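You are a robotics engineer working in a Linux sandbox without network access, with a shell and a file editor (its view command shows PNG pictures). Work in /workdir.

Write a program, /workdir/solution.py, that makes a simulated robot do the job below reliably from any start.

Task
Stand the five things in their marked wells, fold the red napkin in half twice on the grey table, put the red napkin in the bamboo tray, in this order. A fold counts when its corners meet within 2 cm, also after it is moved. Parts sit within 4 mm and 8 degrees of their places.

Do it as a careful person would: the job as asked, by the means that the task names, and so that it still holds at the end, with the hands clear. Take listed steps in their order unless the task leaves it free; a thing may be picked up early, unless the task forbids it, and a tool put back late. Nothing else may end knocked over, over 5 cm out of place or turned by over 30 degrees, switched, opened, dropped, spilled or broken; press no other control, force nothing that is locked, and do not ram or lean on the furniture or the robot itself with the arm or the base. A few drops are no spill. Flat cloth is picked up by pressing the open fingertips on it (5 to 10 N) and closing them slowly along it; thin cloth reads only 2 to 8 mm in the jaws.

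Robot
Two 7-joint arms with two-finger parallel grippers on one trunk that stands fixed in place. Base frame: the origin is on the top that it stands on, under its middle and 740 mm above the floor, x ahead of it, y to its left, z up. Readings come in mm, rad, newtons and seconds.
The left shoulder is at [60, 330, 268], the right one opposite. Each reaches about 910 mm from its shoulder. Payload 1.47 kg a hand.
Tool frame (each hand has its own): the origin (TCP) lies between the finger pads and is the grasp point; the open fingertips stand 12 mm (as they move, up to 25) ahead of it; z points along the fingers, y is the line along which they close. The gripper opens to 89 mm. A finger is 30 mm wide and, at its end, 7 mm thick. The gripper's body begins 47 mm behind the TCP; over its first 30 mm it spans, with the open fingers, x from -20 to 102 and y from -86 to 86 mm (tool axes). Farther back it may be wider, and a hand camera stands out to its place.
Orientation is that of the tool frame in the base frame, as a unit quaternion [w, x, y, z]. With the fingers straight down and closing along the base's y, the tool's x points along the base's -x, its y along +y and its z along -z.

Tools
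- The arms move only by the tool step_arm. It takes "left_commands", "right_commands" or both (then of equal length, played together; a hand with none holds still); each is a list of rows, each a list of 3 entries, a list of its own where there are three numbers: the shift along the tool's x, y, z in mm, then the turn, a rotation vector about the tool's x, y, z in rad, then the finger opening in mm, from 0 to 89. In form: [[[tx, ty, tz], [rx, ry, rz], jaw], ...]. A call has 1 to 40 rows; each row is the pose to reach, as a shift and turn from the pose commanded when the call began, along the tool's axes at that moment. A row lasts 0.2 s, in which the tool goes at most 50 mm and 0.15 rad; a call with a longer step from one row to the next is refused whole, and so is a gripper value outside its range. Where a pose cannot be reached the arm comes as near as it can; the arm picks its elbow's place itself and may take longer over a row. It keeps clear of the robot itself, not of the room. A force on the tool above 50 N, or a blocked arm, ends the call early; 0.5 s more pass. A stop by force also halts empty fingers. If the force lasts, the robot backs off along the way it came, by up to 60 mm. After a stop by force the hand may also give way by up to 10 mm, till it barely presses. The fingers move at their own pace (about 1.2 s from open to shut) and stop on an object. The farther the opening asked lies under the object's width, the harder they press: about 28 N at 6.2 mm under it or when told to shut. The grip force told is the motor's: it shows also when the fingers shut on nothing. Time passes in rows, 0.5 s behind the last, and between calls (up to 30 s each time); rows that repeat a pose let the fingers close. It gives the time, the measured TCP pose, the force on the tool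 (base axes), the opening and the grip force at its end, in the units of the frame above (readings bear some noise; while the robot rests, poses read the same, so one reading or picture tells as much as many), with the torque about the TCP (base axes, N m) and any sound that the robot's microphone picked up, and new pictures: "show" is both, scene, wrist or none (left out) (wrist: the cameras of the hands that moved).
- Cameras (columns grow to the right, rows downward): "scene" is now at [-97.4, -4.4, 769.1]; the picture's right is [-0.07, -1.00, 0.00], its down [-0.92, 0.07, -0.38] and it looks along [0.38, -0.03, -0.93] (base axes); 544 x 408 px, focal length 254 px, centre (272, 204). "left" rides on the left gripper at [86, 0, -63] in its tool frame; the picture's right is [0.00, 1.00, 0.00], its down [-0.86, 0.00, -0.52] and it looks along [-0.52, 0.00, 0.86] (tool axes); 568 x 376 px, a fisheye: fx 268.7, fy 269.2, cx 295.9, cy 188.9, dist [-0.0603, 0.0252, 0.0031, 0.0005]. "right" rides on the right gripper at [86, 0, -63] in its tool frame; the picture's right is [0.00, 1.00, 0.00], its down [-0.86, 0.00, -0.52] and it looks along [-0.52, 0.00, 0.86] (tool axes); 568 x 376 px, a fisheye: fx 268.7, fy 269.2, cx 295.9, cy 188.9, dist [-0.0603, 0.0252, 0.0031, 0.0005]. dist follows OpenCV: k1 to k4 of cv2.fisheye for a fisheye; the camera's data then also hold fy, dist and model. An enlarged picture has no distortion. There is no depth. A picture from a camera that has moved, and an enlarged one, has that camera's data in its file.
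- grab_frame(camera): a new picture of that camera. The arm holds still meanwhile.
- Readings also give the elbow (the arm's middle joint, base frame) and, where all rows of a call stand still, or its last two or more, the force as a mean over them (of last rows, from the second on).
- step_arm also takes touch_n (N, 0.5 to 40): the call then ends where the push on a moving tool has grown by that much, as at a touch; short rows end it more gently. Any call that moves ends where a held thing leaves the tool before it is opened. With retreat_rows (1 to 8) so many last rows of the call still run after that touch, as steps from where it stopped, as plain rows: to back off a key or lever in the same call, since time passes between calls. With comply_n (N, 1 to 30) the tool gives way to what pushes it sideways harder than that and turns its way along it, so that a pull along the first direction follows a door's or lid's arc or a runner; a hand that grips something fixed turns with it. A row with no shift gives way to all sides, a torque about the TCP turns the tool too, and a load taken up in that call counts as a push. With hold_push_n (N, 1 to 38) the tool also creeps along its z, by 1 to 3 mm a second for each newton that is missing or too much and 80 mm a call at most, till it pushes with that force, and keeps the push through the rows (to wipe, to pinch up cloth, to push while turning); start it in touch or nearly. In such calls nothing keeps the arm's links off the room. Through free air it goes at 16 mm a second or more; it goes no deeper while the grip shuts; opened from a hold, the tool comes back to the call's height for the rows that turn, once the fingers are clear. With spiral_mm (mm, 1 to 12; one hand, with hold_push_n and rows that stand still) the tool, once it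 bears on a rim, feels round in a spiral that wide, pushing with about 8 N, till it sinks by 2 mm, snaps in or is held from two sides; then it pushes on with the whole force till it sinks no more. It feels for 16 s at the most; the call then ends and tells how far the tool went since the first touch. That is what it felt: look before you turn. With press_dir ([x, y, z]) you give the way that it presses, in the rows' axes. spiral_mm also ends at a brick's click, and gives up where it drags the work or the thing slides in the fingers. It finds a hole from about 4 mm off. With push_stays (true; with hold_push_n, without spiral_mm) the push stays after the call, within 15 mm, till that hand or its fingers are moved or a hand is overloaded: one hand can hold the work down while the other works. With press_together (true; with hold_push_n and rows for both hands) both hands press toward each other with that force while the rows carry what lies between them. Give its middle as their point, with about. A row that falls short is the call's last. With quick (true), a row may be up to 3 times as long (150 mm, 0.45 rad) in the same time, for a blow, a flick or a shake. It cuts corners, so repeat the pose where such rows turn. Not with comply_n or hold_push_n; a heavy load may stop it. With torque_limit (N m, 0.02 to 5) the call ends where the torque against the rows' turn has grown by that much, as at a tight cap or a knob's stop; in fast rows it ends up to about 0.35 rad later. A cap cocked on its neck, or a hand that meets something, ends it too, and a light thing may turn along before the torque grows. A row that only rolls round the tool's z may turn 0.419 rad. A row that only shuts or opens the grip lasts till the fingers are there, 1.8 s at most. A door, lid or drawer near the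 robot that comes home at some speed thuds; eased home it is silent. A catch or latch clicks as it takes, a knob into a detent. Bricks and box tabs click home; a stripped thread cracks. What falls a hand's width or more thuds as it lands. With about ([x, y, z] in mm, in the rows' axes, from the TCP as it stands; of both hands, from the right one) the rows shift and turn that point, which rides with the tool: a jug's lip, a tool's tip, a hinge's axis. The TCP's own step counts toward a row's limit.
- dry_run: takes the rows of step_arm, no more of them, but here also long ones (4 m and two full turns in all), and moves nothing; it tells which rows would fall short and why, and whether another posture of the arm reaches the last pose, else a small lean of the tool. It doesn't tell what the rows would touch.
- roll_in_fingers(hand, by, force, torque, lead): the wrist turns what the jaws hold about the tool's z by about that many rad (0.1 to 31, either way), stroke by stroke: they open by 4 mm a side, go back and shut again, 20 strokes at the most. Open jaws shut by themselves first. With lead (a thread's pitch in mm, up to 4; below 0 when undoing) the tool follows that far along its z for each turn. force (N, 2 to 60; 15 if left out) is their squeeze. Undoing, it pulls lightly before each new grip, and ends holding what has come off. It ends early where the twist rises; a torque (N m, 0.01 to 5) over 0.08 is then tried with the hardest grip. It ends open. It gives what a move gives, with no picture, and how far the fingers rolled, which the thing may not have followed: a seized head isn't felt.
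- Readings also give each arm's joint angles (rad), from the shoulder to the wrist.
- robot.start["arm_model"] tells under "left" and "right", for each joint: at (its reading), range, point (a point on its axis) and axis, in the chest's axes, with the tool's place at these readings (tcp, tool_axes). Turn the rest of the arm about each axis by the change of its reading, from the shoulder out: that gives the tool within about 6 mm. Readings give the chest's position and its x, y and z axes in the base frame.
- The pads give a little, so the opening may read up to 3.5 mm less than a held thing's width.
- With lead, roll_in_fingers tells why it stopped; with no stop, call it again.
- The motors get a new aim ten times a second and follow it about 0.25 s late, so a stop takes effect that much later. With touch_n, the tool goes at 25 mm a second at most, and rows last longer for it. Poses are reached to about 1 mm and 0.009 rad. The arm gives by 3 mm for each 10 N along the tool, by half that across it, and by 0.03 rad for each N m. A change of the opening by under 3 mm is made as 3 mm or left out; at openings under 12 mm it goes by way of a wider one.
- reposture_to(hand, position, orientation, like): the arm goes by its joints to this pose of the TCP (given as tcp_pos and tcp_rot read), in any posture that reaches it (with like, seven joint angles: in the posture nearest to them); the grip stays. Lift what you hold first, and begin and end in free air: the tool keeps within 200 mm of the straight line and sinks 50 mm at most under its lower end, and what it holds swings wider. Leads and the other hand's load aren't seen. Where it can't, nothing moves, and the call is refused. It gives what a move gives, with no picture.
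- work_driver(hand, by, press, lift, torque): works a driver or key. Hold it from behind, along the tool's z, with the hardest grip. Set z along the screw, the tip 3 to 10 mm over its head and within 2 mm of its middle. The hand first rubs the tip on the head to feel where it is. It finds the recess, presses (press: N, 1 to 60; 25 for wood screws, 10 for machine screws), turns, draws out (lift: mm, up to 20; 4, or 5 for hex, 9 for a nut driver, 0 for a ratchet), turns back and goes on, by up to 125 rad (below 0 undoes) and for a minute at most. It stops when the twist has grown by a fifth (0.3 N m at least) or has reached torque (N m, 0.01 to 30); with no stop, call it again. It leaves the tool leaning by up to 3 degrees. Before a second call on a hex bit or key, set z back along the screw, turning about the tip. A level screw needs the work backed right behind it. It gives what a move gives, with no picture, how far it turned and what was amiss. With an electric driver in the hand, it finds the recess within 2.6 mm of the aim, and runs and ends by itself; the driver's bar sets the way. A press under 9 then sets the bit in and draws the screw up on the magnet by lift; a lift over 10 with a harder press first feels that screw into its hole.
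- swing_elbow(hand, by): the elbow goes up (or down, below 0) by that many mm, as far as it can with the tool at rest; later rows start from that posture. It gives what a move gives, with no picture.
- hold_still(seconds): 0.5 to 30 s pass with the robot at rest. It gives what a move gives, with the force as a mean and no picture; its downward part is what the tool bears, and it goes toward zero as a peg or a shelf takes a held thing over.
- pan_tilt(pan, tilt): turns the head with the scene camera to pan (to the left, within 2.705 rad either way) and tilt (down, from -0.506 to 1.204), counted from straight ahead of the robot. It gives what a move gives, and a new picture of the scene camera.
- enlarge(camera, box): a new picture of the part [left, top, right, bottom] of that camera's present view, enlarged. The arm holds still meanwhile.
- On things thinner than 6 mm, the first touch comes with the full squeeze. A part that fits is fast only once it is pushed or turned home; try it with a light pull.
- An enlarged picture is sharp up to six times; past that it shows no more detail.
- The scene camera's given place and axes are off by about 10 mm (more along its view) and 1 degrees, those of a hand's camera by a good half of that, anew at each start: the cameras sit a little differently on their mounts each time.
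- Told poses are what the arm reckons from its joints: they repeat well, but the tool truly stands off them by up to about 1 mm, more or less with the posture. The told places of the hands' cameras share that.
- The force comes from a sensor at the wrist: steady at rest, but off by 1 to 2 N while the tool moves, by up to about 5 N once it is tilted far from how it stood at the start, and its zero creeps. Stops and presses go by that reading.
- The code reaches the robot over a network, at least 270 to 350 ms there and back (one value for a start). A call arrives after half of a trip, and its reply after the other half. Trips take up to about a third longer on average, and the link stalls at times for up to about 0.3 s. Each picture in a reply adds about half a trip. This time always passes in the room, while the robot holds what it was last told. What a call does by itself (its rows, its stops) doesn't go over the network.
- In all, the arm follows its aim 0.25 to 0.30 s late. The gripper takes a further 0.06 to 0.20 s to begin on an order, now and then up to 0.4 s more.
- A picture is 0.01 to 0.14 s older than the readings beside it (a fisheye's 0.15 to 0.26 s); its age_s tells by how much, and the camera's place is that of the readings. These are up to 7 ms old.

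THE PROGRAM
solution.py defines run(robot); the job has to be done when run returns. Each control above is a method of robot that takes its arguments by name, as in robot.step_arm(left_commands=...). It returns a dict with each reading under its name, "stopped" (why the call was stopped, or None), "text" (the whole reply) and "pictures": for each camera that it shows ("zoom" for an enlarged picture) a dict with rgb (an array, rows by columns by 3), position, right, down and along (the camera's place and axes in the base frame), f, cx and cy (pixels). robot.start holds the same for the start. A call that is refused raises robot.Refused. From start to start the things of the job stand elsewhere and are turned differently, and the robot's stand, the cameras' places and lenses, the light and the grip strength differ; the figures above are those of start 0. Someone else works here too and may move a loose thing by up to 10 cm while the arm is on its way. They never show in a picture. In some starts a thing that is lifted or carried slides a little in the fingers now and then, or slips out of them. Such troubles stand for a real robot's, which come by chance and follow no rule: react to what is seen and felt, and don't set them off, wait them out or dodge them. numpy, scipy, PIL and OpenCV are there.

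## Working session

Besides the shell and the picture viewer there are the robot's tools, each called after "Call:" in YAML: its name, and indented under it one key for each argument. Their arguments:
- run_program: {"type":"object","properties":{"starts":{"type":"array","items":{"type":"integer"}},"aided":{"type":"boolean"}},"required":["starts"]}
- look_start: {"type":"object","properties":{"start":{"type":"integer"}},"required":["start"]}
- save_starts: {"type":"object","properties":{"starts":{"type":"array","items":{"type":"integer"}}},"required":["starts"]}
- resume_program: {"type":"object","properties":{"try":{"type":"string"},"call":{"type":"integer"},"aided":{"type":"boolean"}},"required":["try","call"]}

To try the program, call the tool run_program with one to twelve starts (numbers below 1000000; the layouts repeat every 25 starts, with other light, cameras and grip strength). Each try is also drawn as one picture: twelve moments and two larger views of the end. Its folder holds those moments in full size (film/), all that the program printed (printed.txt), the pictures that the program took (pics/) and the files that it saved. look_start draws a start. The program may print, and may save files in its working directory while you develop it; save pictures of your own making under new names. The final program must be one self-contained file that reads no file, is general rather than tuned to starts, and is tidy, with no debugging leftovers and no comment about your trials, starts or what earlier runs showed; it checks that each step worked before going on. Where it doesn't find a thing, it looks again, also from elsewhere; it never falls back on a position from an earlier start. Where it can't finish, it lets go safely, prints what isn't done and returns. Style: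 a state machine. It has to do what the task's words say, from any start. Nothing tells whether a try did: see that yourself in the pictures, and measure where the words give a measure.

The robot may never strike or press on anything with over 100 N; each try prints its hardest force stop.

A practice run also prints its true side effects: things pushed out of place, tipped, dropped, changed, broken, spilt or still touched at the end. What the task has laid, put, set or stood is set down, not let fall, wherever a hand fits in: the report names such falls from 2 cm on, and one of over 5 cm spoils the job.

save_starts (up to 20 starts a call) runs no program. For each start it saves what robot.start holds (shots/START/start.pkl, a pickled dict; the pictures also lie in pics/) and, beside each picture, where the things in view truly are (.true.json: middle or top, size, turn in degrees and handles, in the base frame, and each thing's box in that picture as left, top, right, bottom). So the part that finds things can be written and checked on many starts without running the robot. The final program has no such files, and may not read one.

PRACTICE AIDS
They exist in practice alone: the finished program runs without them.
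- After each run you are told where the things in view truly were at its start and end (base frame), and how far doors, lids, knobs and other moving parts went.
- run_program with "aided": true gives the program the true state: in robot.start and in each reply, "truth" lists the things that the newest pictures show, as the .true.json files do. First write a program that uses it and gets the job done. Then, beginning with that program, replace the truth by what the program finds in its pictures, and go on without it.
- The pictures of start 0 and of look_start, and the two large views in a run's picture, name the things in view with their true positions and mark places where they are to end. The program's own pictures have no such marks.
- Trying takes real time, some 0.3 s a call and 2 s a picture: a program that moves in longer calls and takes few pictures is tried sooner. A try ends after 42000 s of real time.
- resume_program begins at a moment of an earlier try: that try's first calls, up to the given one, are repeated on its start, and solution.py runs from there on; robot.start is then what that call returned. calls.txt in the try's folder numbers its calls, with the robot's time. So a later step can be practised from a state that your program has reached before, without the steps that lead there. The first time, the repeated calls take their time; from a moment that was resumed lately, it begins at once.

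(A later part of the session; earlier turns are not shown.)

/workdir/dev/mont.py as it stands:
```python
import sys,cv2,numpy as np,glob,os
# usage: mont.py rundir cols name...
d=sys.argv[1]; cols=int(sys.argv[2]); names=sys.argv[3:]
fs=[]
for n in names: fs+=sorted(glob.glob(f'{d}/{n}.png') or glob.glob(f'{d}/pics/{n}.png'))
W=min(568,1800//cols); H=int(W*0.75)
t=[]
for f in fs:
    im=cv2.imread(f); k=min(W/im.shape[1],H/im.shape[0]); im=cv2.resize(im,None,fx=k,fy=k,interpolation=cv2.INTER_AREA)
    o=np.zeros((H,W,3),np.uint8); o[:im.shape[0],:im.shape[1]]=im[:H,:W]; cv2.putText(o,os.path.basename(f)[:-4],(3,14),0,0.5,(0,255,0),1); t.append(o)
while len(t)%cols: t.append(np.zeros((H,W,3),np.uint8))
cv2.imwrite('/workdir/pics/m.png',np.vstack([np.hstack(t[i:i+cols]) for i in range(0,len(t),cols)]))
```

Call:
run_program:
  starts: [0,2,5,8,11,12,14,19,20,22,23,24]
  aided: true

```text
start 0: the program ran to its end; ended at 29 s after 13 calls; force stops 0; side effects: none; picture: runs/011_start0/film.png
truly, at the start (base frame, mm): salt shaker middle [89.0, -233.0, 32.0], turned -155.0 degrees; pepper shaker middle [356.0, -372.0, 32.0], turned -31.0 degrees; oil cruet middle [430.0, -299.0, 38.0], turned -31.0 degrees; toothpick case middle [225.0, -190.0, 36.0], turned 85.0 degrees; water cup middle [337.0, -213.0, 36.0], turned -119.0 degrees; red napkin middle [321.0, -45.0, 18.0], its own corners [[302.0, -93.0, 1.0], [224.0, -34.0, 17.0], [289.0, 75.0, 1.0], [430.0, -140.0, 3.0]], 32% lying open; grey table top [153.0, -15.0, 0.0], turned -90.0 degrees; taste tray top [341.0, 270.0, 5.0], turned 90.0 degrees; hand grip middle [285.0, -560.0, 6.0], turned 90.0 degrees; bamboo tray middle [301.0, 270.0, 10.0], turned 90.0 degrees; seed catcher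 middle [285.0, -655.0, 10.0], turned 90.0 degrees; cap nut middle [195.0, -555.0, 9.0], turned -90.0 degrees
truly, at the end (base frame, mm): salt shaker middle [89.0, -233.0, 32.0], turned -155.0 degrees; pepper shaker middle [356.0, -372.0, 32.0], turned -31.0 degrees; oil cruet middle [430.0, -299.0, 38.0], turned -31.0 degrees; toothpick case middle [225.0, -190.0, 36.0], turned 85.0 degrees; water cup middle [337.0, -213.0, 36.0], turned -119.0 degrees; red napkin middle [321.0, -45.0, 18.0], its own corners [[302.0, -93.0, 1.0], [224.0, -34.0, 17.0], [289.0, 75.0, 1.0], [430.0, -140.0, 3.0]], 32% lying open; grey table top [153.0, -15.0, 0.0], turned -90.0 degrees; taste tray top [341.0, 270.0, 5.0], turned 90.0 degrees; red mailer left inner wall middle [345.0, 624.0, 2.0], turned to 0.0 degrees (shut 90.0, open 0.0); red mailer left wall top middle [345.0, 657.0, 2.0], turned to 0.0 degrees (shut 90.0, open 0.0); red mailer left outer wall middle [345.0, 691.0, 2.0], turned to -0.0 degrees (shut 90.0, open 0.0); red mailer left front ear middle [426.0, 702.0, 2.0], turned to -0.0 degrees (shut 90.0, open 0.0); sea salt tin middle [301.0, 525.0, 9.0], turned 176.0 degrees; red mailer left back ear middle [263.0, 702.0, 2.0], turned to 0.0 degrees (shut 90.0, open 0.0); red mailer middle [345.0, 810.0, 2.0], turned 90.0 degrees; red mailer front wall middle [427.0, 810.0, 2.0], turned to 0.0 degrees (shut 90.0, open 0.0)
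truly, parts that move: red mailer left inner wall turns from 90 (shut) to 0 (open) degrees: 0 at the start, 0 to 0 on the way, 0 at the end; red mailer left front ear turns from 90 (shut) to 0 (open) degrees: -0 at the start, -0 to -0 on the way, -0 at the end; red mailer left lid wing turns from 90 (shut) to 0 (open) degrees: 0 at the start, 0 to 0 on the way, 0 at the end; red mailer back wall turns from 90 (shut) to 0 (open) degrees: -0 at the start, -0 to -0 on the way, -0 at the end; red mailer lid turns from 90 (shut) to 0 (open) degrees: -0 at the start, -0 to -0 on the way, -0 at the end; red mailer tuck flap turns from 90 (shut) to 0 (open) degrees: -0 at the start, -0 to -0 on the way, -0 at the end; red mailer left wall top turns from 90 (shut) to 0 (open) degrees: 0 at the start, 0 to 0 on the way, 0 at the end; red mailer left outer wall turns from 90 (shut) to 0 (open) degrees: -0 at the start, -0 to -0 on the way, -0 at the end

start 2: the program ran to its end; ended at 28 s after 13 calls; force stops 0; side effects: none; picture: runs/011_start2/film.png
truly, at the start (base frame, mm): salt shaker middle [344.0, -422.0, 32.0], turned -141.0 degrees; pepper shaker middle [369.0, -235.0, 32.0], turned -122.0 degrees; oil cruet middle [199.0, -296.0, 38.0], turned 159.0 degrees; toothpick case middle [265.0, -324.0, 36.0], turned 90.0 degrees; water cup middle [337.0, -334.0, 36.0], turned 65.0 degrees; red napkin middle [306.0, -74.0, 18.0], its own corners [[309.0, -138.0, 1.0], [192.0, -49.0, 37.0], [224.0, 13.0, 1.0], [421.0, -91.0, 1.0]], 32% lying open; grey table top [153.0, -15.0, 0.0], turned -90.0 degrees; taste tray top [341.0, 270.0, 5.0], turned 90.0 degrees; hand grip middle [285.0, -560.0, 6.0], turned 90.0 degrees; seed catcher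 middle [285.0, -655.0, 10.0], turned 90.0 degrees; cap nut middle [195.0, -555.0, 9.0], turned -90.0 degrees; juice cup middle [285.0, -745.0, 20.0], turned 90.0 degrees; crossbar middle [205.0, -685.0, 9.0], turned 90.0 degrees
truly, at the end (base frame, mm): salt shaker middle [344.0, -422.0, 32.0], turned -141.0 degrees; pepper shaker middle [369.0, -235.0, 32.0], turned -122.0 degrees; oil cruet middle [199.0, -296.0, 38.0], turned 159.0 degrees; toothpick case middle [265.0, -324.0, 36.0], turned 90.0 degrees; water cup middle [337.0, -334.0, 36.0], turned 65.0 degrees; red napkin middle [306.0, -74.0, 18.0], its own corners [[309.0, -138.0, 1.0], [192.0, -49.0, 37.0], [224.0, 13.0, 1.0], [421.0, -91.0, 1.0]], 32% lying open; grey table top [153.0, -15.0, 0.0], turned -90.0 degrees; taste tray top [341.0, 270.0, 5.0], turned 90.0 degrees; red mailer left inner wall middle [345.0, 624.0, 2.0], turned to 0.0 degrees (shut 90.0, open 0.0); red mailer left wall top middle [345.0, 657.0, 2.0], turned to 0.0 degrees (shut 90.0, open 0.0); red mailer left outer wall middle [345.0, 691.0, 2.0], turned to -0.0 degrees (shut 90.0, open 0.0); red mailer left front ear middle [426.0, 702.0, 2.0], turned to -0.0 degrees (shut 90.0, open 0.0); sea salt tin middle [301.0, 525.0, 9.0], turned 176.0 degrees; red mailer left back ear middle [263.0, 702.0, 2.0], turned to 0.0 degrees (shut 90.0, open 0.0); red mailer middle [345.0, 810.0, 2.0], turned 90.0 degrees; red mailer front wall middle [427.0, 810.0, 2.0], turned to 0.0 degrees (shut 90.0, open 0.0)
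truly, parts that move: red mailer left inner wall turns from 90 (shut) to 0 (open) degrees: 0 at the start, 0 to 0 on the way, 0 at the end; red mailer left wall top turns from 90 (shut) to 0 (open) degrees: 0 at the start, 0 to 0 on the way, 0 at the end; red mailer left outer wall turns from 90 (shut) to 0 (open) degrees: -0 at the start, -0 to -0 on the way, -0 at the end; red mailer left front ear turns from 90 (shut) to 0 (open) degrees: -0 at the start, -0 to -0 on the way, -0 at the end; red mailer front wall turns from 90 (shut) to 0 (open) degrees: 0 at the start, 0 to 0 on the way, 0 at the end; red mailer left lid wing turns from 90 (shut) to 0 (open) degrees: 0 at the start, 0 to 0 on the way, 0 at the end; red mailer left back ear turns from 90 (shut) to 0 (open) degrees: 0 at the start, 0 to 0 on the way, 0 at the end

start 5: the program ran to its end; ended at 28 s after 13 calls; force stops 0; side effects: none; picture: runs/011_start5/film.png
truly, at the start (base frame, mm): salt shaker middle [387.0, -272.0, 32.0], turned 15.0 degrees; pepper shaker middle [179.0, -304.0, 32.0], turned 64.0 degrees; oil cruet middle [314.0, -231.0, 38.0], turned -174.0 degrees; toothpick case middle [444.0, -383.0, 36.0], turned 26.0 degrees; water cup middle [285.0, -350.0, 36.0], turned -155.0 degrees; red napkin middle [240.0, -18.0, 18.0], its own corners [[216.0, -39.0, 1.0], [161.0, 62.0, 30.0], [245.0, 92.0, 1.0], [302.0, -74.0, 1.0]], 28% lying open; grey table top [154.0, 35.0, 0.0], turned -90.0 degrees; taste tray top [340.0, 320.0, 5.0], turned 90.0 degrees; hand grip middle [286.0, -510.0, 6.0], turned 90.0 degrees; cap nut middle [196.0, -505.0, 9.0], turned -90.0 degrees; bamboo tray middle [300.0, 320.0, 10.0], turned 90.0 degrees; seed catcher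 middle [285.0, -605.0, 10.0], turned 90.0 degrees; washer middle [86.0, -501.0, 17.0], turned 90.0 degrees; crossbar middle [206.0, -635.0, 9.0], turned 90.0 degrees
truly, at the end (base frame, mm): salt shaker middle [387.0, -272.0, 32.0], turned 15.0 degrees; pepper shaker middle [179.0, -304.0, 32.0], turned 64.0 degrees; oil cruet middle [314.0, -231.0, 38.0], turned -174.0 degrees; toothpick case middle [444.0, -383.0, 36.0], turned 26.0 degrees; water cup middle [285.0, -350.0, 36.0], turned -155.0 degrees; red napkin middle [240.0, -18.0, 18.0], its own corners [[216.0, -39.0, 1.0], [161.0, 62.0, 30.0], [245.0, 92.0, 1.0], [302.0, -74.0, 1.0]], 28% lying open; grey table top [154.0, 35.0, 0.0], turned -90.0 degrees; taste tray top [340.0, 320.0, 5.0], turned 90.0 degrees; red mailer left inner wall middle [344.0, 674.0, 2.0], turned to 0.0 degrees (shut 90.0, open 0.0); sea salt tin middle [301.0, 575.0, 9.0], turned 176.0 degrees; red mailer left wall top middle [344.0, 707.0, 2.0], turned to 0.0 degrees (shut 90.0, open 0.0); red mailer left outer wall middle [344.0, 741.0, 2.0], turned to -0.0 degrees (shut 90.0, open 0.0); red mailer left front ear middle [426.0, 752.0, 2.0], turned to -0.0 degrees (shut 90.0, open 0.0); red mailer left back ear middle [263.0, 752.0, 2.0], turned to 0.0 degrees (shut 90.0, open 0.0); red mailer left lid wing middle [180.0, 761.0, 2.0], turned to 0.0 degrees (shut 90.0, open 0.0); red mailer middle [344.0, 860.0, 2.0], turned 90.0 degrees
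truly, parts that move: red mailer left inner wall turns from 90 (shut) to 0 (open) degrees: 0 at the start, 0 to 0 on the way, 0 at the end; red mailer left outer wall turns from 90 (shut) to 0 (open) degrees: -0 at the start, -0 to -0 on the way, -0 at the end; red mailer left front ear turns from 90 (shut) to 0 (open) degrees: -0 at the start, -0 to -0 on the way, -0 at the end; red mailer left lid wing turns from 90 (shut) to 0 (open) degrees: 0 at the start, 0 to 0 on the way, 0 at the end; red mailer lid turns from 90 (shut) to 0 (open) degrees: -0 at the start, -0 to -0 on the way, -0 at the end; red mailer tuck flap turns from 90 (shut) to 0 (open) degrees: -0 at the start, -0 to -0 on the way, -0 at the end; red mailer left wall top turns from 90 (shut) to 0 (open) degrees: 0 at the start, 0 to 0 on the way, 0 at the end; red mailer left back ear turns from 90 (shut) to 0 (open) degrees: 0 at the start, 0 to 0 on the way, 0 at the end

start 8: the program ran to its end; ended at 18 s after 9 calls; force stops 0; side effects: none; picture: runs/011_start8/film.png
truly, at the start (base frame, mm): salt shaker middle [255.0, -314.0, 32.0], turned -114.0 degrees; pepper shaker middle [393.0, -235.0, 32.0], turned 30.0 degrees; oil cruet middle [312.0, -353.0, 38.0], turned 17.0 degrees; toothpick case middle [306.0, -231.0, 36.0], turned 55.0 degrees; water cup middle [155.0, -264.0, 36.0], turned 50.0 degrees; red napkin middle [236.0, -56.0, 18.0], its own corners [[212.0, -80.0, 1.0], [140.0, -20.0, 19.0], [221.0, 57.0, 1.0], [342.0, -143.0, 1.0]], 31% lying open; grey table top [153.0, -15.0, 0.0], turned -90.0 degrees; taste tray top [341.0, 270.0, 5.0], turned 90.0 degrees; bamboo tray middle [301.0, 270.0, 10.0], turned 90.0 degrees; hand grip middle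 [285.0, -560.0, 6.0], turned 90.0 degrees; cap nut middle [195.0, -555.0, 9.0], turned -90.0 degrees
truly, at the end (base frame, mm): salt shaker middle [255.0, -314.0, 32.0], turned -114.0 degrees; pepper shaker middle [393.0, -235.0, 32.0], turned 30.0 degrees; oil cruet middle [312.0, -353.0, 38.0], turned 17.0 degrees; toothpick case middle [306.0, -231.0, 36.0], turned 55.0 degrees; water cup middle [155.0, -264.0, 36.0], turned 50.0 degrees; red napkin middle [236.0, -56.0, 18.0], its own corners [[212.0, -80.0, 1.0], [140.0, -20.0, 19.0], [221.0, 57.0, 1.0], [342.0, -143.0, 1.0]], 31% lying open; grey table top [153.0, -15.0, 0.0], turned -90.0 degrees; taste tray top [341.0, 270.0, 5.0], turned 90.0 degrees; bamboo tray middle [301.0, 270.0, 10.0], turned 90.0 degrees; red mailer left inner wall middle [345.0, 624.0, 2.0], turned to 0.0 degrees (shut 90.0, open 0.0); red mailer left wall top middle [345.0, 657.0, 2.0], turned to 0.0 degrees (shut 90.0, open 0.0); red mailer left outer wall middle [345.0, 691.0, 2.0], turned to -0.0 degrees (shut 90.0, open 0.0); red mailer left front ear middle [426.0, 702.0, 2.0], turned to -0.0 degrees (shut 90.0, open 0.0); sea salt tin middle [301.0, 525.0, 9.0], turned 176.0 degrees; red mailer left back ear middle [263.0, 702.0, 2.0], turned to 0.0 degrees (shut 90.0, open 0.0); red mailer middle [345.0, 810.0, 2.0], turned 90.0 degrees
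truly, parts that move: red mailer left inner wall turns from 90 (shut) to 0 (open) degrees: 0 at the start, 0 to 0 on the way, 0 at the end; red mailer left front ear turns from 90 (shut) to 0 (open) degrees: -0 at the start, -0 to -0 on the way, -0 at the end; red mailer left lid wing turns from 90 (shut) to 0 (open) degrees: 0 at the start, 0 to 0 on the way, 0 at the end; red mailer back wall turns from 90 (shut) to 0 (open) degrees: -0 at the start, -0 to -0 on the way, -0 at the end; red mailer lid turns from 90 (shut) to 0 (open) degrees: -0 at the start, -0 to -0 on the way, -0 at the end; red mailer right outer wall turns from 90 (shut) to 0 (open) degrees: -0 at the start, -0 to -0 on the way, -0 at the end; red mailer right back ear turns from 90 (shut) to 0 (open) degrees: 0 at the start, 0 to 0 on the way, 0 at the end; red mailer left wall top turns from 90 (shut) to 0 (open) degrees: 0 at the start, 0 to 0 on the way, 0 at the end

start 11: the program ran to its end; ended at 19 s after 9 calls; force stops 0; side effects: none; picture: runs/011_start11/film.png
truly, at the start (base frame, mm): salt shaker middle [318.0, -351.0, 32.0], turned 96.0 degrees; pepper shaker middle [449.0, -274.0, 32.0], turned 166.0 degrees; oil cruet middle [257.0, -265.0, 38.0], turned 100.0 degrees; toothpick case middle [441.0, -345.0, 36.0], turned -108.0 degrees; water cup middle [212.0, -386.0, 36.0], turned 164.0 degrees; red napkin middle [261.0, -110.0, 19.0], its own corners [[250.0, -168.0, 1.0], [146.0, -79.0, 30.0], [213.0, 8.0, 1.0], [392.0, -174.0, 4.0]], 33% lying open; grey table top [153.0, -65.0, 0.0], turned -90.0 degrees; taste tray top [341.0, 220.0, 5.0], turned 90.0 degrees; hand grip middle [285.0, -610.0, 6.0], turned 90.0 degrees; cap nut middle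 [195.0, -605.0, 9.0], turned -90.0 degrees; seed catcher middle [285.0, -705.0, 10.0], turned 90.0 degrees; bamboo tray middle [301.0, 220.0, 10.0], turned 90.0 degrees
truly, at the end (base frame, mm): salt shaker middle [318.0, -351.0, 32.0], turned 96.0 degrees; pepper shaker middle [449.0, -274.0, 32.0], turned 166.0 degrees; oil cruet middle [257.0, -265.0, 38.0], turned 100.0 degrees; toothpick case middle [441.0, -345.0, 36.0], turned -108.0 degrees; water cup middle [212.0, -386.0, 36.0], turned 164.0 degrees; red napkin middle [261.0, -110.0, 19.0], its own corners [[250.0, -168.0, 1.0], [146.0, -79.0, 30.0], [213.0, 8.0, 1.0], [392.0, -174.0, 4.0]], 33% lying open; grey table top [153.0, -65.0, 0.0], turned -90.0 degrees; taste tray top [341.0, 220.0, 5.0], turned 90.0 degrees; bamboo tray middle [301.0, 220.0, 10.0], turned 90.0 degrees; red mailer left outer wall middle [345.0, 641.0, 2.0], turned to -0.0 degrees (shut 90.0, open 0.0); red mailer left wall top middle [345.0, 607.0, 2.0], turned to 0.0 degrees (shut 90.0, open 0.0); red mailer left front ear middle [426.0, 652.0, 2.0], turned to -0.0 degrees (shut 90.0, open 0.0); red mailer left inner wall middle [345.0, 574.0, 2.0], turned to 0.0 degrees (shut 90.0, open 0.0); red mailer left back ear middle [263.0, 652.0, 2.0], turned to 0.0 degrees (shut 90.0, open 0.0); red mailer middle [345.0, 760.0, 2.0], turned 90.0 degrees; red mailer front wall middle [427.0, 760.0, 2.0], turned to 0.0 degrees (shut 90.0, open 0.0)
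truly, parts that move: red mailer front wall turns from 90 (shut) to 0 (open) degrees: 0 at the start, 0 to 0 on the way, 0 at the end; red mailer back wall turns from 90 (shut) to 0 (open) degrees: -0 at the start, -0 to -0 on the way, -0 at the end; red mailer left lid wing turns from 90 (shut) to 0 (open) degrees: 0 at the start, 0 to 0 on the way, 0 at the end; red mailer lid turns from 90 (shut) to 0 (open) degrees: -0 at the start, -0 to -0 on the way, -0 at the end; red mailer tuck flap turns from 90 (shut) to 0 (open) degrees: -0 at the start, -0 to -0 on the way, -0 at the end; red mailer left outer wall turns from 90 (shut) to 0 (open) degrees: -0 at the start, -0 to -0 on the way, -0 at the end; red mailer left wall top turns from 90 (shut) to 0 (open) degrees: 0 at the start, 0 to 0 on the way, 0 at the end; red mailer left inner wall turns from 90 (shut) to 0 (open) degrees: 0 at the start, 0 to 0 on the way, 0 at the end

start 12: the program ran to its end; ended at 21 s after 9 calls; force stops 0; side effects: none; picture: runs/011_start12/film.png
truly, at the start (base frame, mm): salt shaker middle [178.0, -387.0, 32.0], turned 91.0 degrees; pepper shaker middle [429.0, -420.0, 32.0], turned 105.0 degrees; oil cruet middle [419.0, -341.0, 38.0], turned 148.0 degrees; toothpick case middle [453.0, -173.0, 36.0], turned 109.0 degrees; water cup middle [236.0, -294.0, 36.0], turned -24.0 degrees; red napkin middle [295.0, -65.0, 15.0], its own corners [[273.0, -86.0, 1.0], [205.0, -13.0, 8.0], [288.0, 46.0, 1.0], [377.0, -157.0, 1.0]], 30% lying open; grey table top [154.0, -15.0, 0.0], turned -90.0 degrees; taste tray top [340.0, 270.0, 5.0], turned 90.0 degrees; hand grip middle [286.0, -560.0, 6.0], turned 90.0 degrees; cap nut middle [196.0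, -555.0, 9.0], turned -90.0 degrees; seed catcher middle [285.0, -655.0, 10.0], turned 90.0 degrees
truly, at the end (base frame, mm): salt shaker middle [178.0, -387.0, 32.0], turned 91.0 degrees; pepper shaker middle [429.0, -420.0, 32.0], turned 105.0 degrees; oil cruet middle [419.0, -341.0, 38.0], turned 148.0 degrees; toothpick case middle [453.0, -173.0, 36.0], turned 109.0 degrees; water cup middle [236.0, -294.0, 36.0], turned -24.0 degrees; red napkin middle [295.0, -65.0, 15.0], its own corners [[273.0, -86.0, 1.0], [205.0, -13.0, 8.0], [288.0, 46.0, 1.0], [377.0, -157.0, 1.0]], 30% lying open; grey table top [154.0, -15.0, 0.0], turned -90.0 degrees; taste tray top [340.0, 270.0, 5.0], turned 90.0 degrees; bamboo tray middle [300.0, 270.0, 10.0], turned 90.0 degrees; red mailer left inner wall middle [344.0, 624.0, 2.0], turned to 0.0 degrees (shut 90.0, open 0.0); red mailer left wall top middle [344.0, 657.0, 2.0], turned to 0.0 degrees (shut 90.0, open 0.0); red mailer left outer wall middle [344.0, 691.0, 2.0], turned to -0.0 degrees (shut 90.0, open 0.0); red mailer left front ear middle [426.0, 702.0, 2.0], turned to -0.0 degrees (shut 90.0, open 0.0); sea salt tin middle [301.0, 525.0, 9.0], turned 176.0 degrees; red mailer left back ear middle [263.0, 702.0, 2.0], turned to 0.0 degrees (shut 90.0, open 0.0); red mailer middle [344.0, 810.0, 2.0], turned 90.0 degrees
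truly, parts that move: red mailer left inner wall turns from 90 (shut) to 0 (open) degrees: 0 at the start, 0 to 0 on the way, 0 at the end; red mailer left wall top turns from 90 (shut) to 0 (open) degrees: 0 at the start, 0 to 0 on the way, 0 at the end; red mailer left outer wall turns from 90 (shut) to 0 (open) degrees: -0 at the start, -0 to -0 on the way, -0 at the end; red mailer left front ear turns from 90 (shut) to 0 (open) degrees: -0 at the start, -0 to -0 on the way, -0 at the end; red mailer front wall turns from 90 (shut) to 0 (open) degrees: 0 at the start, 0 to 0 on the way, 0 at the end; red mailer left lid wing turns from 90 (shut) to 0 (open) degrees: 0 at the start, 0 to 0 on the way, 0 at the end; red mailer back wall turns from 90 (shut) to 0 (open) degrees: -0 at the start, -0 to -0 on the way, -0 at the end; red mailer left back ear turns from 90 (shut) to 0 (open) degrees: 0 at the start, 0 to 0 on the way, 0 at the end

start 14: the program ran to its end; ended at 20 s after 9 calls; force stops 0; side effects: none; picture: runs/011_start14/film.png
truly, at the start (base frame, mm): salt shaker middle [227.0, -360.0, 32.0], turned -15.0 degrees; pepper shaker middle [329.0, -342.0, 32.0], turned -91.0 degrees; oil cruet middle [410.0, -435.0, 38.0], turned 173.0 degrees; toothpick case middle [338.0, -393.0, 36.0], turned 178.0 degrees; water cup middle [231.0, -272.0, 36.0], turned -147.0 degrees; red napkin middle [250.0, -139.0, 19.0], its own corners [[218.0, -178.0, 1.0], [135.0, -112.0, 23.0], [194.0, -50.0, 1.0], [373.0, -195.0, 1.0]], 32% lying open; grey table top [153.0, -65.0, 0.0], turned -90.0 degrees; taste tray top [341.0, 220.0, 5.0], turned 90.0 degrees; hand grip middle [285.0, -610.0, 6.0], turned 90.0 degrees; cap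 nut middle [195.0, -605.0, 9.0], turned -90.0 degrees; seed catcher middle [285.0, -705.0, 10.0], turned 90.0 degrees; crossbar middle [205.0, -735.0, 9.0], turned 90.0 degrees; juice cup middle [285.0, -795.0, 20.0], turned 90.0 degrees; washer middle [85.0, -601.0, 17.0], turned 90.0 degrees; star nut middle [148.0, -725.0, 9.0], turned -90.0 degrees; press spindle middle [85.0, -700.0, 49.0], turned 90.0 degrees
truly, at the end (base frame, mm): salt shaker middle [227.0, -360.0, 32.0], turned -15.0 degrees; pepper shaker middle [329.0, -342.0, 32.0], turned -91.0 degrees; oil cruet middle [410.0, -435.0, 38.0], turned 173.0 degrees; toothpick case middle [338.0, -393.0, 36.0], turned 178.0 degrees; water cup middle [231.0, -272.0, 36.0], turned -147.0 degrees; red napkin middle [250.0, -139.0, 19.0], its own corners [[218.0, -178.0, 1.0], [135.0, -112.0, 23.0], [194.0, -50.0, 1.0], [373.0, -195.0, 1.0]], 32% lying open; grey table top [153.0, -65.0, 0.0], turned -90.0 degrees; taste tray top [341.0, 220.0, 5.0], turned 90.0 degrees; bamboo tray middle [301.0, 220.0, 10.0], turned 90.0 degrees; red mailer left outer wall middle [345.0, 641.0, 2.0], turned to -0.0 degrees (shut 90.0, open 0.0); red mailer left wall top middle [345.0, 607.0, 2.0], turned to 0.0 degrees (shut 90.0, open 0.0); red mailer left front ear middle [426.0, 652.0, 2.0], turned to -0.0 degrees (shut 90.0, open 0.0); red mailer left inner wall middle [345.0, 574.0, 2.0], turned to 0.0 degrees (shut 90.0, open 0.0); red mailer left back ear middle [263.0, 652.0, 2.0], turned to 0.0 degrees (shut 90.0, open 0.0); red mailer middle [345.0, 760.0, 2.0], turned 90.0 degrees; red mailer front wall middle [427.0, 760.0, 2.0], turned to 0.0 degrees (shut 90.0, open 0.0)
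truly, parts that move: red mailer left outer wall turns from 90 (shut) to 0 (open) degrees: -0 at the start, -0 to -0 on the way, -0 at the end; red mailer left wall top turns from 90 (shut) to 0 (open) degrees: 0 at the start, 0 to 0 on the way, 0 at the end; red mailer left front ear turns from 90 (shut) to 0 (open) degrees: -0 at the start, -0 to -0 on the way, -0 at the end; red mailer left inner wall turns from 90 (shut) to 0 (open) degrees: 0 at the start, 0 to 0 on the way, 0 at the end; red mailer left back ear turns from 90 (shut) to 0 (open) degrees: 0 at the start, 0 to 0 on the way, 0 at the end; red mailer front wall turns from 90 (shut) to 0 (open) degrees: 0 at the start, 0 to 0 on the way, 0 at the end

start 19: the program ran to its end; ended at 21 s after 9 calls; force stops 0; side effects: none; picture: runs/011_start19/film.png
truly, at the start (base frame, mm): salt shaker middle [344.0, -375.0, 32.0], turned -40.0 degrees; pepper shaker middle [434.0, -275.0, 32.0], turned -85.0 degrees; oil cruet middle [188.0, -210.0, 38.0], turned -135.0 degrees; toothpick case middle [404.0, -338.0, 36.0], turned 104.0 degrees; water cup middle [234.0, -396.0, 36.0], turned -122.0 degrees; red napkin middle [267.0, -50.0, 20.0], its own corners [[243.0, -77.0, 1.0], [164.0, -22.0, 23.0], [229.0, 43.0, 1.0], [378.0, -119.0, 1.0]], 31% lying open; grey table top [153.0, -15.0, 0.0], turned -90.0 degrees; taste tray top [341.0, 270.0, 5.0], turned 90.0 degrees; hand grip middle [285.0, -560.0, 6.0], turned 90.0 degrees; seed catcher middle [285.0, -655.0, 10.0], turned 90.0 degrees; cap nut middle [195.0, -555.0, 9.0], turned -90.0 degrees; bamboo tray middle [301.0, 270.0, 10.0], turned 90.0 degrees; juice cup middle [285.0, -745.0, 20.0], turned 90.0 degrees
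truly, at the end (base frame, mm): salt shaker middle [344.0, -375.0, 32.0], turned -40.0 degrees; pepper shaker middle [434.0, -275.0, 32.0], turned -85.0 degrees; oil cruet middle [188.0, -210.0, 38.0], turned -135.0 degrees; toothpick case middle [404.0, -338.0, 36.0], turned 104.0 degrees; water cup middle [234.0, -396.0, 36.0], turned -122.0 degrees; red napkin middle [267.0, -50.0, 20.0], its own corners [[243.0, -77.0, 1.0], [164.0, -22.0, 23.0], [229.0, 43.0, 1.0], [378.0, -119.0, 1.0]], 31% lying open; grey table top [153.0, -15.0, 0.0], turned -90.0 degrees; taste tray top [341.0, 270.0, 5.0], turned 90.0 degrees; bamboo tray middle [301.0, 270.0, 10.0], turned 90.0 degrees; red mailer left inner wall middle [345.0, 624.0, 2.0], turned to 0.0 degrees (shut 90.0, open 0.0); red mailer left wall top middle [345.0, 657.0, 2.0], turned to 0.0 degrees (shut 90.0, open 0.0); red mailer left outer wall middle [345.0, 691.0, 2.0], turned to -0.0 degrees (shut 90.0, open 0.0); red mailer left front ear middle [426.0, 702.0, 2.0], turned to -0.0 degrees (shut 90.0, open 0.0); sea salt tin middle [301.0, 525.0, 9.0], turned 176.0 degrees; red mailer left back ear middle [263.0, 702.0, 2.0], turned to 0.0 degrees (shut 90.0, open 0.0); red mailer middle [345.0, 810.0, 2.0], turned 90.0 degrees
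truly, parts that move: red mailer left inner wall turns from 90 (shut) to 0 (open) degrees: 0 at the start, 0 to 0 on the way, 0 at the end; red mailer left lid wing turns from 90 (shut) to 0 (open) degrees: 0 at the start, 0 to 0 on the way, 0 at the end; red mailer back wall turns from 90 (shut) to 0 (open) degrees: -0 at the start, -0 to -0 on the way, -0 at the end; red mailer lid turns from 90 (shut) to 0 (open) degrees: -0 at the start, -0 to -0 on the way, -0 at the end; red mailer right outer wall turns from 90 (shut) to 0 (open) degrees: -0 at the start, -0 to -0 on the way, -0 at the end; red mailer right back ear turns from 90 (shut) to 0 (open) degrees: 0 at the start, 0 to 0 on the way, 0 at the end; red mailer left wall top turns from 90 (shut) to 0 (open) degrees: 0 at the start, 0 to 0 on the way, 0 at the end; red mailer left outer wall turns from 90 (shut) to 0 (open) degrees: -0 at the start, -0 to -0 on the way, -0 at the end

start 20: the program ran to its end; ended at 26 s after 13 calls; force stops 0; side effects: none; picture: runs/011_start20/film.png
truly, at the start (base frame, mm): salt shaker middle [306.0, -185.0, 32.0], turned 112.0 degrees; pepper shaker middle [398.0, -426.0, 32.0], turned -72.0 degrees; oil cruet middle [379.0, -371.0, 38.0], turned 89.0 degrees; toothpick case middle [196.0, -367.0, 36.0], turned 56.0 degrees; water cup middle [298.0, -290.0, 36.0], turned 143.0 degrees; red napkin middle [281.0, -30.0, 17.0], its own corners [[264.0, -87.0, 1.0], [178.0, -21.0, 21.0], [260.0, 77.0, 1.0], [402.0, -99.0, 3.0]], 30% lying open; grey table top [153.0, -15.0, 0.0], turned -90.0 degrees; taste tray top [340.0, 270.0, 5.0], turned 90.0 degrees; spacer tube middle [85.0, -705.0, 53.0], turned 90.0 degrees; press spindle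 middle [85.0, -650.0, 49.0], turned 90.0 degrees; crossbar middle [205.0, -685.0, 9.0], turned 90.0 degrees; spacer tube middle [85.0, -755.0, 53.0], turned 90.0 degrees; juice cup middle [285.0, -745.0, 20.0], turned 90.0 degrees; seed catcher middle [285.0, -655.0, 10.0], turned 90.0 degrees; star nut middle [148.0, -675.0, 9.0], turned -90.0 degrees; star nut middle [148.0, -750.0, 9.0], turned -90.0 degrees
truly, at the end (base frame, mm): salt shaker middle [306.0, -185.0, 32.0], turned 112.0 degrees; pepper shaker middle [398.0, -426.0, 32.0], turned -72.0 degrees; oil cruet middle [379.0, -371.0, 38.0], turned 89.0 degrees; toothpick case middle [196.0, -367.0, 36.0], turned 56.0 degrees; water cup middle [298.0, -290.0, 36.0], turned 143.0 degrees; red napkin middle [281.0, -30.0, 17.0], its own corners [[264.0, -87.0, 1.0], [178.0, -21.0, 21.0], [260.0, 77.0, 1.0], [402.0, -99.0, 3.0]], 30% lying open; grey table top [153.0, -15.0, 0.0], turned -90.0 degrees; taste tray top [340.0, 270.0, 5.0], turned 90.0 degrees; red mailer left inner wall middle [344.0, 624.0, 2.0], turned to 0.0 degrees (shut 90.0, open 0.0); red mailer left wall top middle [344.0, 657.0, 2.0], turned to 0.0 degrees (shut 90.0, open 0.0); red mailer left outer wall middle [344.0, 691.0, 2.0], turned to -0.0 degrees (shut 90.0, open 0.0); red mailer left front ear middle [426.0, 702.0, 2.0], turned to -0.0 degrees (shut 90.0, open 0.0); sea salt tin middle [300.0, 525.0, 9.0], turned 176.0 degrees; red mailer left back ear middle [263.0, 702.0, 2.0], turned to 0.0 degrees (shut 90.0, open 0.0); red mailer middle [344.0, 810.0, 2.0], turned 90.0 degrees; red mailer front wall middle [427.0, 810.0, 2.0], turned to 0.0 degrees (shut 90.0, open 0.0)
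truly, parts that move: red mailer left wall top turns from 90 (shut) to 0 (open) degrees: 0 at the start, 0 to 0 on the way, 0 at the end; red mailer left inner wall turns from 90 (shut) to 0 (open) degrees: 0 at the start, 0 to 0 on the way, 0 at the end; red mailer left outer wall turns from 90 (shut) to 0 (open) degrees: -0 at the start, -0 to -0 on the way, -0 at the end; red mailer left front ear turns from 90 (shut) to 0 (open) degrees: -0 at the start, -0 to -0 on the way, -0 at the end; red mailer front wall turns from 90 (shut) to 0 (open) degrees: 0 at the start, 0 to 0 on the way, 0 at the end; red mailer right front ear turns from 90 (shut) to 0 (open) degrees: -0 at the start, -0 to -0 on the way, -0 at the end; red mailer left lid wing turns from 90 (shut) to 0 (open) degrees: 0 at the start, 0 to 0 on the way, 0 at the end; red mailer left back ear turns from 90 (shut) to 0 (open) degrees: 0 at the start, 0 to 0 on the way, 0 at the end

start 22: the program ran to its end; ended at 25 s after 13 calls; force stops 0; side effects: none; picture: runs/011_start22/film.png
truly, at the start (base frame, mm): salt shaker middle [382.0, -375.0, 32.0], turned 167.0 degrees; pepper shaker middle [157.0, -276.0, 32.0], turned -29.0 degrees; oil cruet middle [449.0, -217.0, 38.0], turned -58.0 degrees; toothpick case middle [206.0, -353.0, 36.0], turned -6.0 degrees; water cup middle [317.0, -279.0, 36.0], turned -120.0 degrees; red napkin middle [314.0, -10.0, 18.0], its own corners [[270.0, -63.0, 5.0], [202.0, -6.0, 20.0], [284.0, 93.0, 1.0], [478.0, -70.0, 2.0]], 38% lying open; grey table top [153.0, -15.0, 0.0], turned -90.0 degrees; taste tray top [340.0, 270.0, 5.0], turned 90.0 degrees; spacer tube middle [85.0, -705.0, 53.0], turned 90.0 degrees; crossbar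 middle [205.0, -685.0, 9.0], turned 90.0 degrees; juice cup middle [285.0, -745.0, 20.0], turned 90.0 degrees; seed catcher middle [285.0, -655.0, 10.0], turned 90.0 degrees; press spindle middle [85.0, -650.0, 49.0], turned 90.0 degrees; spacer tube middle [85.0, -755.0, 53.0], turned 90.0 degrees; star nut middle [148.0, -675.0, 9.0], turned -90.0 degrees; star nut middle [148.0, -750.0, 9.0], turned -90.0 degrees
truly, at the end (base frame, mm): salt shaker middle [382.0, -375.0, 32.0], turned 167.0 degrees; pepper shaker middle [157.0, -276.0, 32.0], turned -29.0 degrees; oil cruet middle [449.0, -217.0, 38.0], turned -58.0 degrees; toothpick case middle [206.0, -353.0, 36.0], turned -6.0 degrees; water cup middle [317.0, -279.0, 36.0], turned -120.0 degrees; red napkin middle [314.0, -10.0, 18.0], its own corners [[270.0, -63.0, 5.0], [202.0, -6.0, 20.0], [284.0, 93.0, 1.0], [478.0, -70.0, 2.0]], 38% lying open; grey table top [153.0, -15.0, 0.0], turned -90.0 degrees; taste tray top [340.0, 270.0, 5.0], turned 90.0 degrees; red mailer left inner wall middle [344.0, 624.0, 2.0], turned to 0.0 degrees (shut 90.0, open 0.0); red mailer left wall top middle [344.0, 657.0, 2.0], turned to 0.0 degrees (shut 90.0, open 0.0); red mailer left outer wall middle [344.0, 691.0, 2.0], turned to -0.0 degrees (shut 90.0, open 0.0); red mailer left front ear middle [426.0, 702.0, 2.0], turned to -0.0 degrees (shut 90.0, open 0.0); sea salt tin middle [300.0, 525.0, 9.0], turned 176.0 degrees; red mailer left back ear middle [263.0, 702.0, 2.0], turned to 0.0 degrees (shut 90.0, open 0.0); red mailer middle [344.0, 810.0, 2.0], turned 90.0 degrees; red mailer front wall middle [427.0, 810.0, 2.0], turned to 0.0 degrees (shut 90.0, open 0.0)
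truly, parts that move: red mailer left wall top turns from 90 (shut) to 0 (open) degrees: 0 at the start, 0 to 0 on the way, 0 at the end; red mailer left inner wall turns from 90 (shut) to 0 (open) degrees: 0 at the start, 0 to 0 on the way, 0 at the end; red mailer left outer wall turns from 90 (shut) to 0 (open) degrees: -0 at the start, -0 to -0 on the way, -0 at the end; red mailer left front ear turns from 90 (shut) to 0 (open) degrees: -0 at the start, -0 to -0 on the way, -0 at the end; red mailer front wall turns from 90 (shut) to 0 (open) degrees: 0 at the start, 0 to 0 on the way, 0 at the end; red mailer lid turns from 90 (shut) to 0 (open) degrees: -0 at the start, -0 to -0 on the way, -0 at the end; red mailer left back ear turns from 90 (shut) to 0 (open) degrees: 0 at the start, 0 to 0 on the way, 0 at the end

start 23: the program ran to its end; ended at 27 s after 13 calls; force stops 0; side effects: none; picture: runs/011_start23/film.png
truly, at the start (base frame, mm): salt shaker middle [388.0, -197.0, 32.0], turned -1.0 degrees; pepper shaker middle [444.0, -192.0, 32.0], turned -49.0 degrees; oil cruet middle [370.0, -269.0, 38.0], turned 144.0 degrees; toothpick case middle [215.0, -290.0, 36.0], turned -39.0 degrees; water cup middle [330.0, -355.0, 36.0], turned 57.0 degrees; red napkin middle [315.0, -28.0, 17.0], its own corners [[278.0, -77.0, 9.0], [198.0, -43.0, 15.0], [246.0, 83.0, 1.0], [485.0, -54.0, 1.0]], 38% lying open; grey table top [154.0, 35.0, 0.0], turned -90.0 degrees; taste tray top [341.0, 320.0, 5.0], turned 90.0 degrees; hand grip middle [285.0, -510.0, 6.0], turned 90.0 degrees; bamboo tray middle [301.0, 320.0, 10.0], turned 90.0 degrees; cap nut middle [195.0, -505.0, 9.0], turned -90.0 degrees; seed catcher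 middle [285.0, -605.0, 10.0], turned 90.0 degrees; crossbar middle [205.0, -635.0, 9.0], turned 90.0 degrees
truly, at the end (base frame, mm): salt shaker middle [388.0, -197.0, 32.0], turned -1.0 degrees; pepper shaker middle [444.0, -192.0, 32.0], turned -49.0 degrees; oil cruet middle [370.0, -269.0, 38.0], turned 144.0 degrees; toothpick case middle [215.0, -290.0, 36.0], turned -39.0 degrees; water cup middle [330.0, -355.0, 36.0], turned 57.0 degrees; red napkin middle [315.0, -28.0, 17.0], its own corners [[278.0, -77.0, 9.0], [198.0, -43.0, 15.0], [246.0, 83.0, 1.0], [485.0, -54.0, 1.0]], 38% lying open; grey table top [154.0, 35.0, 0.0], turned -90.0 degrees; taste tray top [341.0, 320.0, 5.0], turned 90.0 degrees; red mailer left inner wall middle [345.0, 674.0, 2.0], turned to 0.0 degrees (shut 90.0, open 0.0); sea salt tin middle [301.0, 575.0, 9.0], turned 176.0 degrees; red mailer left wall top middle [345.0, 707.0, 2.0], turned to 0.0 degrees (shut 90.0, open 0.0); red mailer left outer wall middle [345.0, 741.0, 2.0], turned to -0.0 degrees (shut 90.0, open 0.0); red mailer left front ear middle [426.0, 752.0, 2.0], turned to -0.0 degrees (shut 90.0, open 0.0); red mailer left back ear middle [263.0, 752.0, 2.0], turned to 0.0 degrees (shut 90.0, open 0.0); red mailer left lid wing middle [180.0, 761.0, 2.0], turned to 0.0 degrees (shut 90.0, open 0.0); red mailer middle [345.0, 860.0, 2.0], turned 90.0 degrees
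truly, parts that move: red mailer left inner wall turns from 90 (shut) to 0 (open) degrees: 0 at the start, 0 to 0 on the way, 0 at the end; red mailer left wall top turns from 90 (shut) to 0 (open) degrees: 0 at the start, 0 to 0 on the way, 0 at the end; red mailer left outer wall turns from 90 (shut) to 0 (open) degrees: -0 at the start, -0 to -0 on the way, -0 at the end; red mailer left front ear turns from 90 (shut) to 0 (open) degrees: -0 at the start, -0 to -0 on the way, -0 at the end; red mailer front wall turns from 90 (shut) to 0 (open) degrees: 0 at the start, 0 to 0 on the way, 0 at the end; red mailer lid turns from 90 (shut) to 0 (open) degrees: -0 at the start, -0 to -0 on the way, -0 at the end; red mailer left back ear turns from 90 (shut) to 0 (open) degrees: 0 at the start, 0 to 0 on the way, 0 at the end; red mailer left lid wing turns from 90 (shut) to 0 (open) degrees: 0 at the start, 0 to 0 on the way, 0 at the end

start 24: the program ran to its end; ended at 23 s after 9 calls; force stops 0; side effects: none; picture: runs/011_start24/film.png
truly, at the start (base frame, mm): salt shaker middle [414.0, -226.0, 32.0], turned -57.0 degrees; pepper shaker middle [397.0, -310.0, 32.0], turned 37.0 degrees; oil cruet middle [292.0, -273.0, 38.0], turned 5.0 degrees; toothpick case middle [402.0, -386.0, 36.0], turned 120.0 degrees; water cup middle [280.0, -375.0, 36.0], turned 63.0 degrees; red napkin middle [247.0, -82.0, 17.0], its own corners [[207.0, -115.0, 1.0], [141.0, -62.0, 20.0], [229.0, 50.0, 1.0], [355.0, -157.0, 1.0]], 36% lying open; grey table top [154.0, -15.0, 0.0], turned -90.0 degrees; taste tray top [340.0, 270.0, 5.0], turned 90.0 degrees; hand grip middle [286.0, -560.0, 6.0], turned 90.0 degrees; seed catcher middle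 [285.0, -655.0, 10.0], turned 90.0 degrees; cap nut middle [196.0, -555.0, 9.0], turned -90.0 degrees
truly, at the end (base frame, mm): salt shaker middle [414.0, -226.0, 32.0], turned -57.0 degrees; pepper shaker middle [397.0, -310.0, 32.0], turned 37.0 degrees; oil cruet middle [292.0, -273.0, 38.0], turned 5.0 degrees; toothpick case middle [402.0, -386.0, 36.0], turned 120.0 degrees; water cup middle [280.0, -375.0, 36.0], turned 63.0 degrees; red napkin middle [247.0, -82.0, 17.0], its own corners [[207.0, -115.0, 1.0], [141.0, -62.0, 20.0], [229.0, 50.0, 1.0], [355.0, -157.0, 1.0]], 36% lying open; grey table top [154.0, -15.0, 0.0], turned -90.0 degrees; taste tray top [340.0, 270.0, 5.0], turned 90.0 degrees; bamboo tray middle [300.0, 270.0, 10.0], turned 90.0 degrees; red mailer left inner wall middle [344.0, 624.0, 2.0], turned to 0.0 degrees (shut 90.0, open 0.0); red mailer left wall top middle [344.0, 657.0, 2.0], turned to 0.0 degrees (shut 90.0, open 0.0); red mailer left outer wall middle [344.0, 691.0, 2.0], turned to -0.0 degrees (shut 90.0, open 0.0); red mailer left front ear middle [426.0, 702.0, 2.0], turned to -0.0 degrees (shut 90.0, open 0.0); sea salt tin middle [301.0, 525.0, 9.0], turned 176.0 degrees; red mailer left back ear middle [263.0, 702.0, 2.0], turned to 0.0 degrees (shut 90.0, open 0.0); red mailer middle [344.0, 810.0, 2.0], turned 90.0 degrees
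truly, parts that move: red mailer left inner wall turns from 90 (shut) to 0 (open) degrees: 0 at the start, 0 to 0 on the way, 0 at the end; red mailer left wall top turns from 90 (shut) to 0 (open) degrees: 0 at the start, 0 to 0 on the way, 0 at the end; red mailer left outer wall turns from 90 (shut) to 0 (open) degrees: -0 at the start, -0 to -0 on the way, -0 at the end; red mailer left front ear turns from 90 (shut) to 0 (open) degrees: -0 at the start, -0 to -0 on the way, -0 at the end; red mailer front wall turns from 90 (shut) to 0 (open) degrees: 0 at the start, 0 to 0 on the way, 0 at the end; red mailer left lid wing turns from 90 (shut) to 0 (open) degrees: 0 at the start, 0 to 0 on the way, 0 at the end; red mailer left back ear turns from 90 (shut) to 0 (open) degrees: 0 at the start, 0 to 0 on the way, 0 at the end
```

```bash
cd /workdir && for s in 8 11 24 0; do echo == $s; tail -8 runs/011_start$s/log.txt | cut -c1-250; done; cat runs/011_start8/calls.log | cut -c1-260; python3 dev/mont.py runs 4 '011_start8/pics/00[3-9]*' '011_start11/pics/00[3-9]*' '011_start0/pics/0[01][1-9]*'
```

```text
== 8
    try: main(Logged(robot))
         ~~~~^^^^^^^^^^^^^^^
  File "solution.py", line 588, in main
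    rig.travel('right', pose_of(c + d, 230, h, .54)); rig.tag='n'
    ~~~~~~~~~~^^^^^^^^^^^^^^^^^^^^^^^^^^^^^^^^^^^^^^
  File "solution.py", line 289, in travel
    raise Trouble(f"the {hand} hand cannot reach its goal")
<run_path>.Trouble: the right hand cannot reach its goal
== 11
    try: main(Logged(robot))
         ~~~~^^^^^^^^^^^^^^^
  File "solution.py", line 588, in main
    rig.travel('right', pose_of(c + d, 230, h, .54)); rig.tag='n'
    ~~~~~~~~~~^^^^^^^^^^^^^^^^^^^^^^^^^^^^^^^^^^^^^^
  File "solution.py", line 289, in travel
    raise Trouble(f"the {hand} hand cannot reach its goal")
<run_path>.Trouble: the right hand cannot reach its goal
== 24
    try: main(Logged(robot))
         ~~~~^^^^^^^^^^^^^^^
  File "solution.py", line 588, in main
    rig.travel('right', pose_of(c + d, 230, h, .54)); rig.tag='n'
    ~~~~~~~~~~^^^^^^^^^^^^^^^^^^^^^^^^^^^^^^^^^^^^^^
  File "solution.py", line 289, in travel
    raise Trouble(f"the {hand} hand cannot reach its goal")
<run_path>.Trouble: the right hand cannot reach its goal
== 0
{0: array([187.07, 168.25]), 1: array([186.81, 215.23]), 2: array([186.53, 264.23]), 3: array([186.16, 310.18]), 4: array([185.94, 362.18])}
[301.49 270.38   0.01] [-0.   -0.46  4.71 -0.    0.    0.  ] 0.09509002383416634
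{0: array([192.1 , 165.57]), 1: array([191.75, 212.77]), 2: array([191.49, 262.05]), 3: array([191.17, 308.05]), 4: array([190.82, 360.17])}
[302.15 268.73   0.01] [-1.51  0.64  5.12  0.    0.    0.  ] 0.10820734416876182
1 reposture_to {'hand': 'left', 'position': [363.3232077976206, 640.1860307361499, 263.522741690014]} real 9 t=3.0 |l [364.2, 639.7, 263.3] F[0.3, -0.1, -0.3] gap 88.8 gf 0.1 None
2 reposture_to {'hand': 'right', 'position': [419.99024949689766, -479.99696309322087, 229.99887955871313]} real 19 t=6.1 |r [420.2, -480.0, 229.8] F[-0.1, 0.2, 0.2] gap 88.8 gf 0.0 None
3 grab_frame {'camera': 'right'} real 22
4 step_arm {'right_commands': 6} real 29 t=8.7 |r [500.4, -235.0, 229.4] F[-0.2, 0.3, 0.2] gap 88.8 gf 0.1 None
5 grab_frame {'camera': 'right'} real 32
6 step_arm {'right_commands': 11} real 43 t=13.1 |r [331.5, 219.3, 170.8] F[-0.1, 0.1, 0.0] gap 88.8 gf 0.0 None
7 enlarge {'camera': 'right', 'box': [150, 0, 475, 136]} real 46
8 step_arm {'right_commands': 10} real 57 t=17.4 |r [201.6, 261.0, 139.8] F[-0.3, -0.1, 0.2] gap 88.8 gf 0.1 None
9 enlarge {'camera': 'right', 'box': [200, 44, 376, 376]} real 59
```

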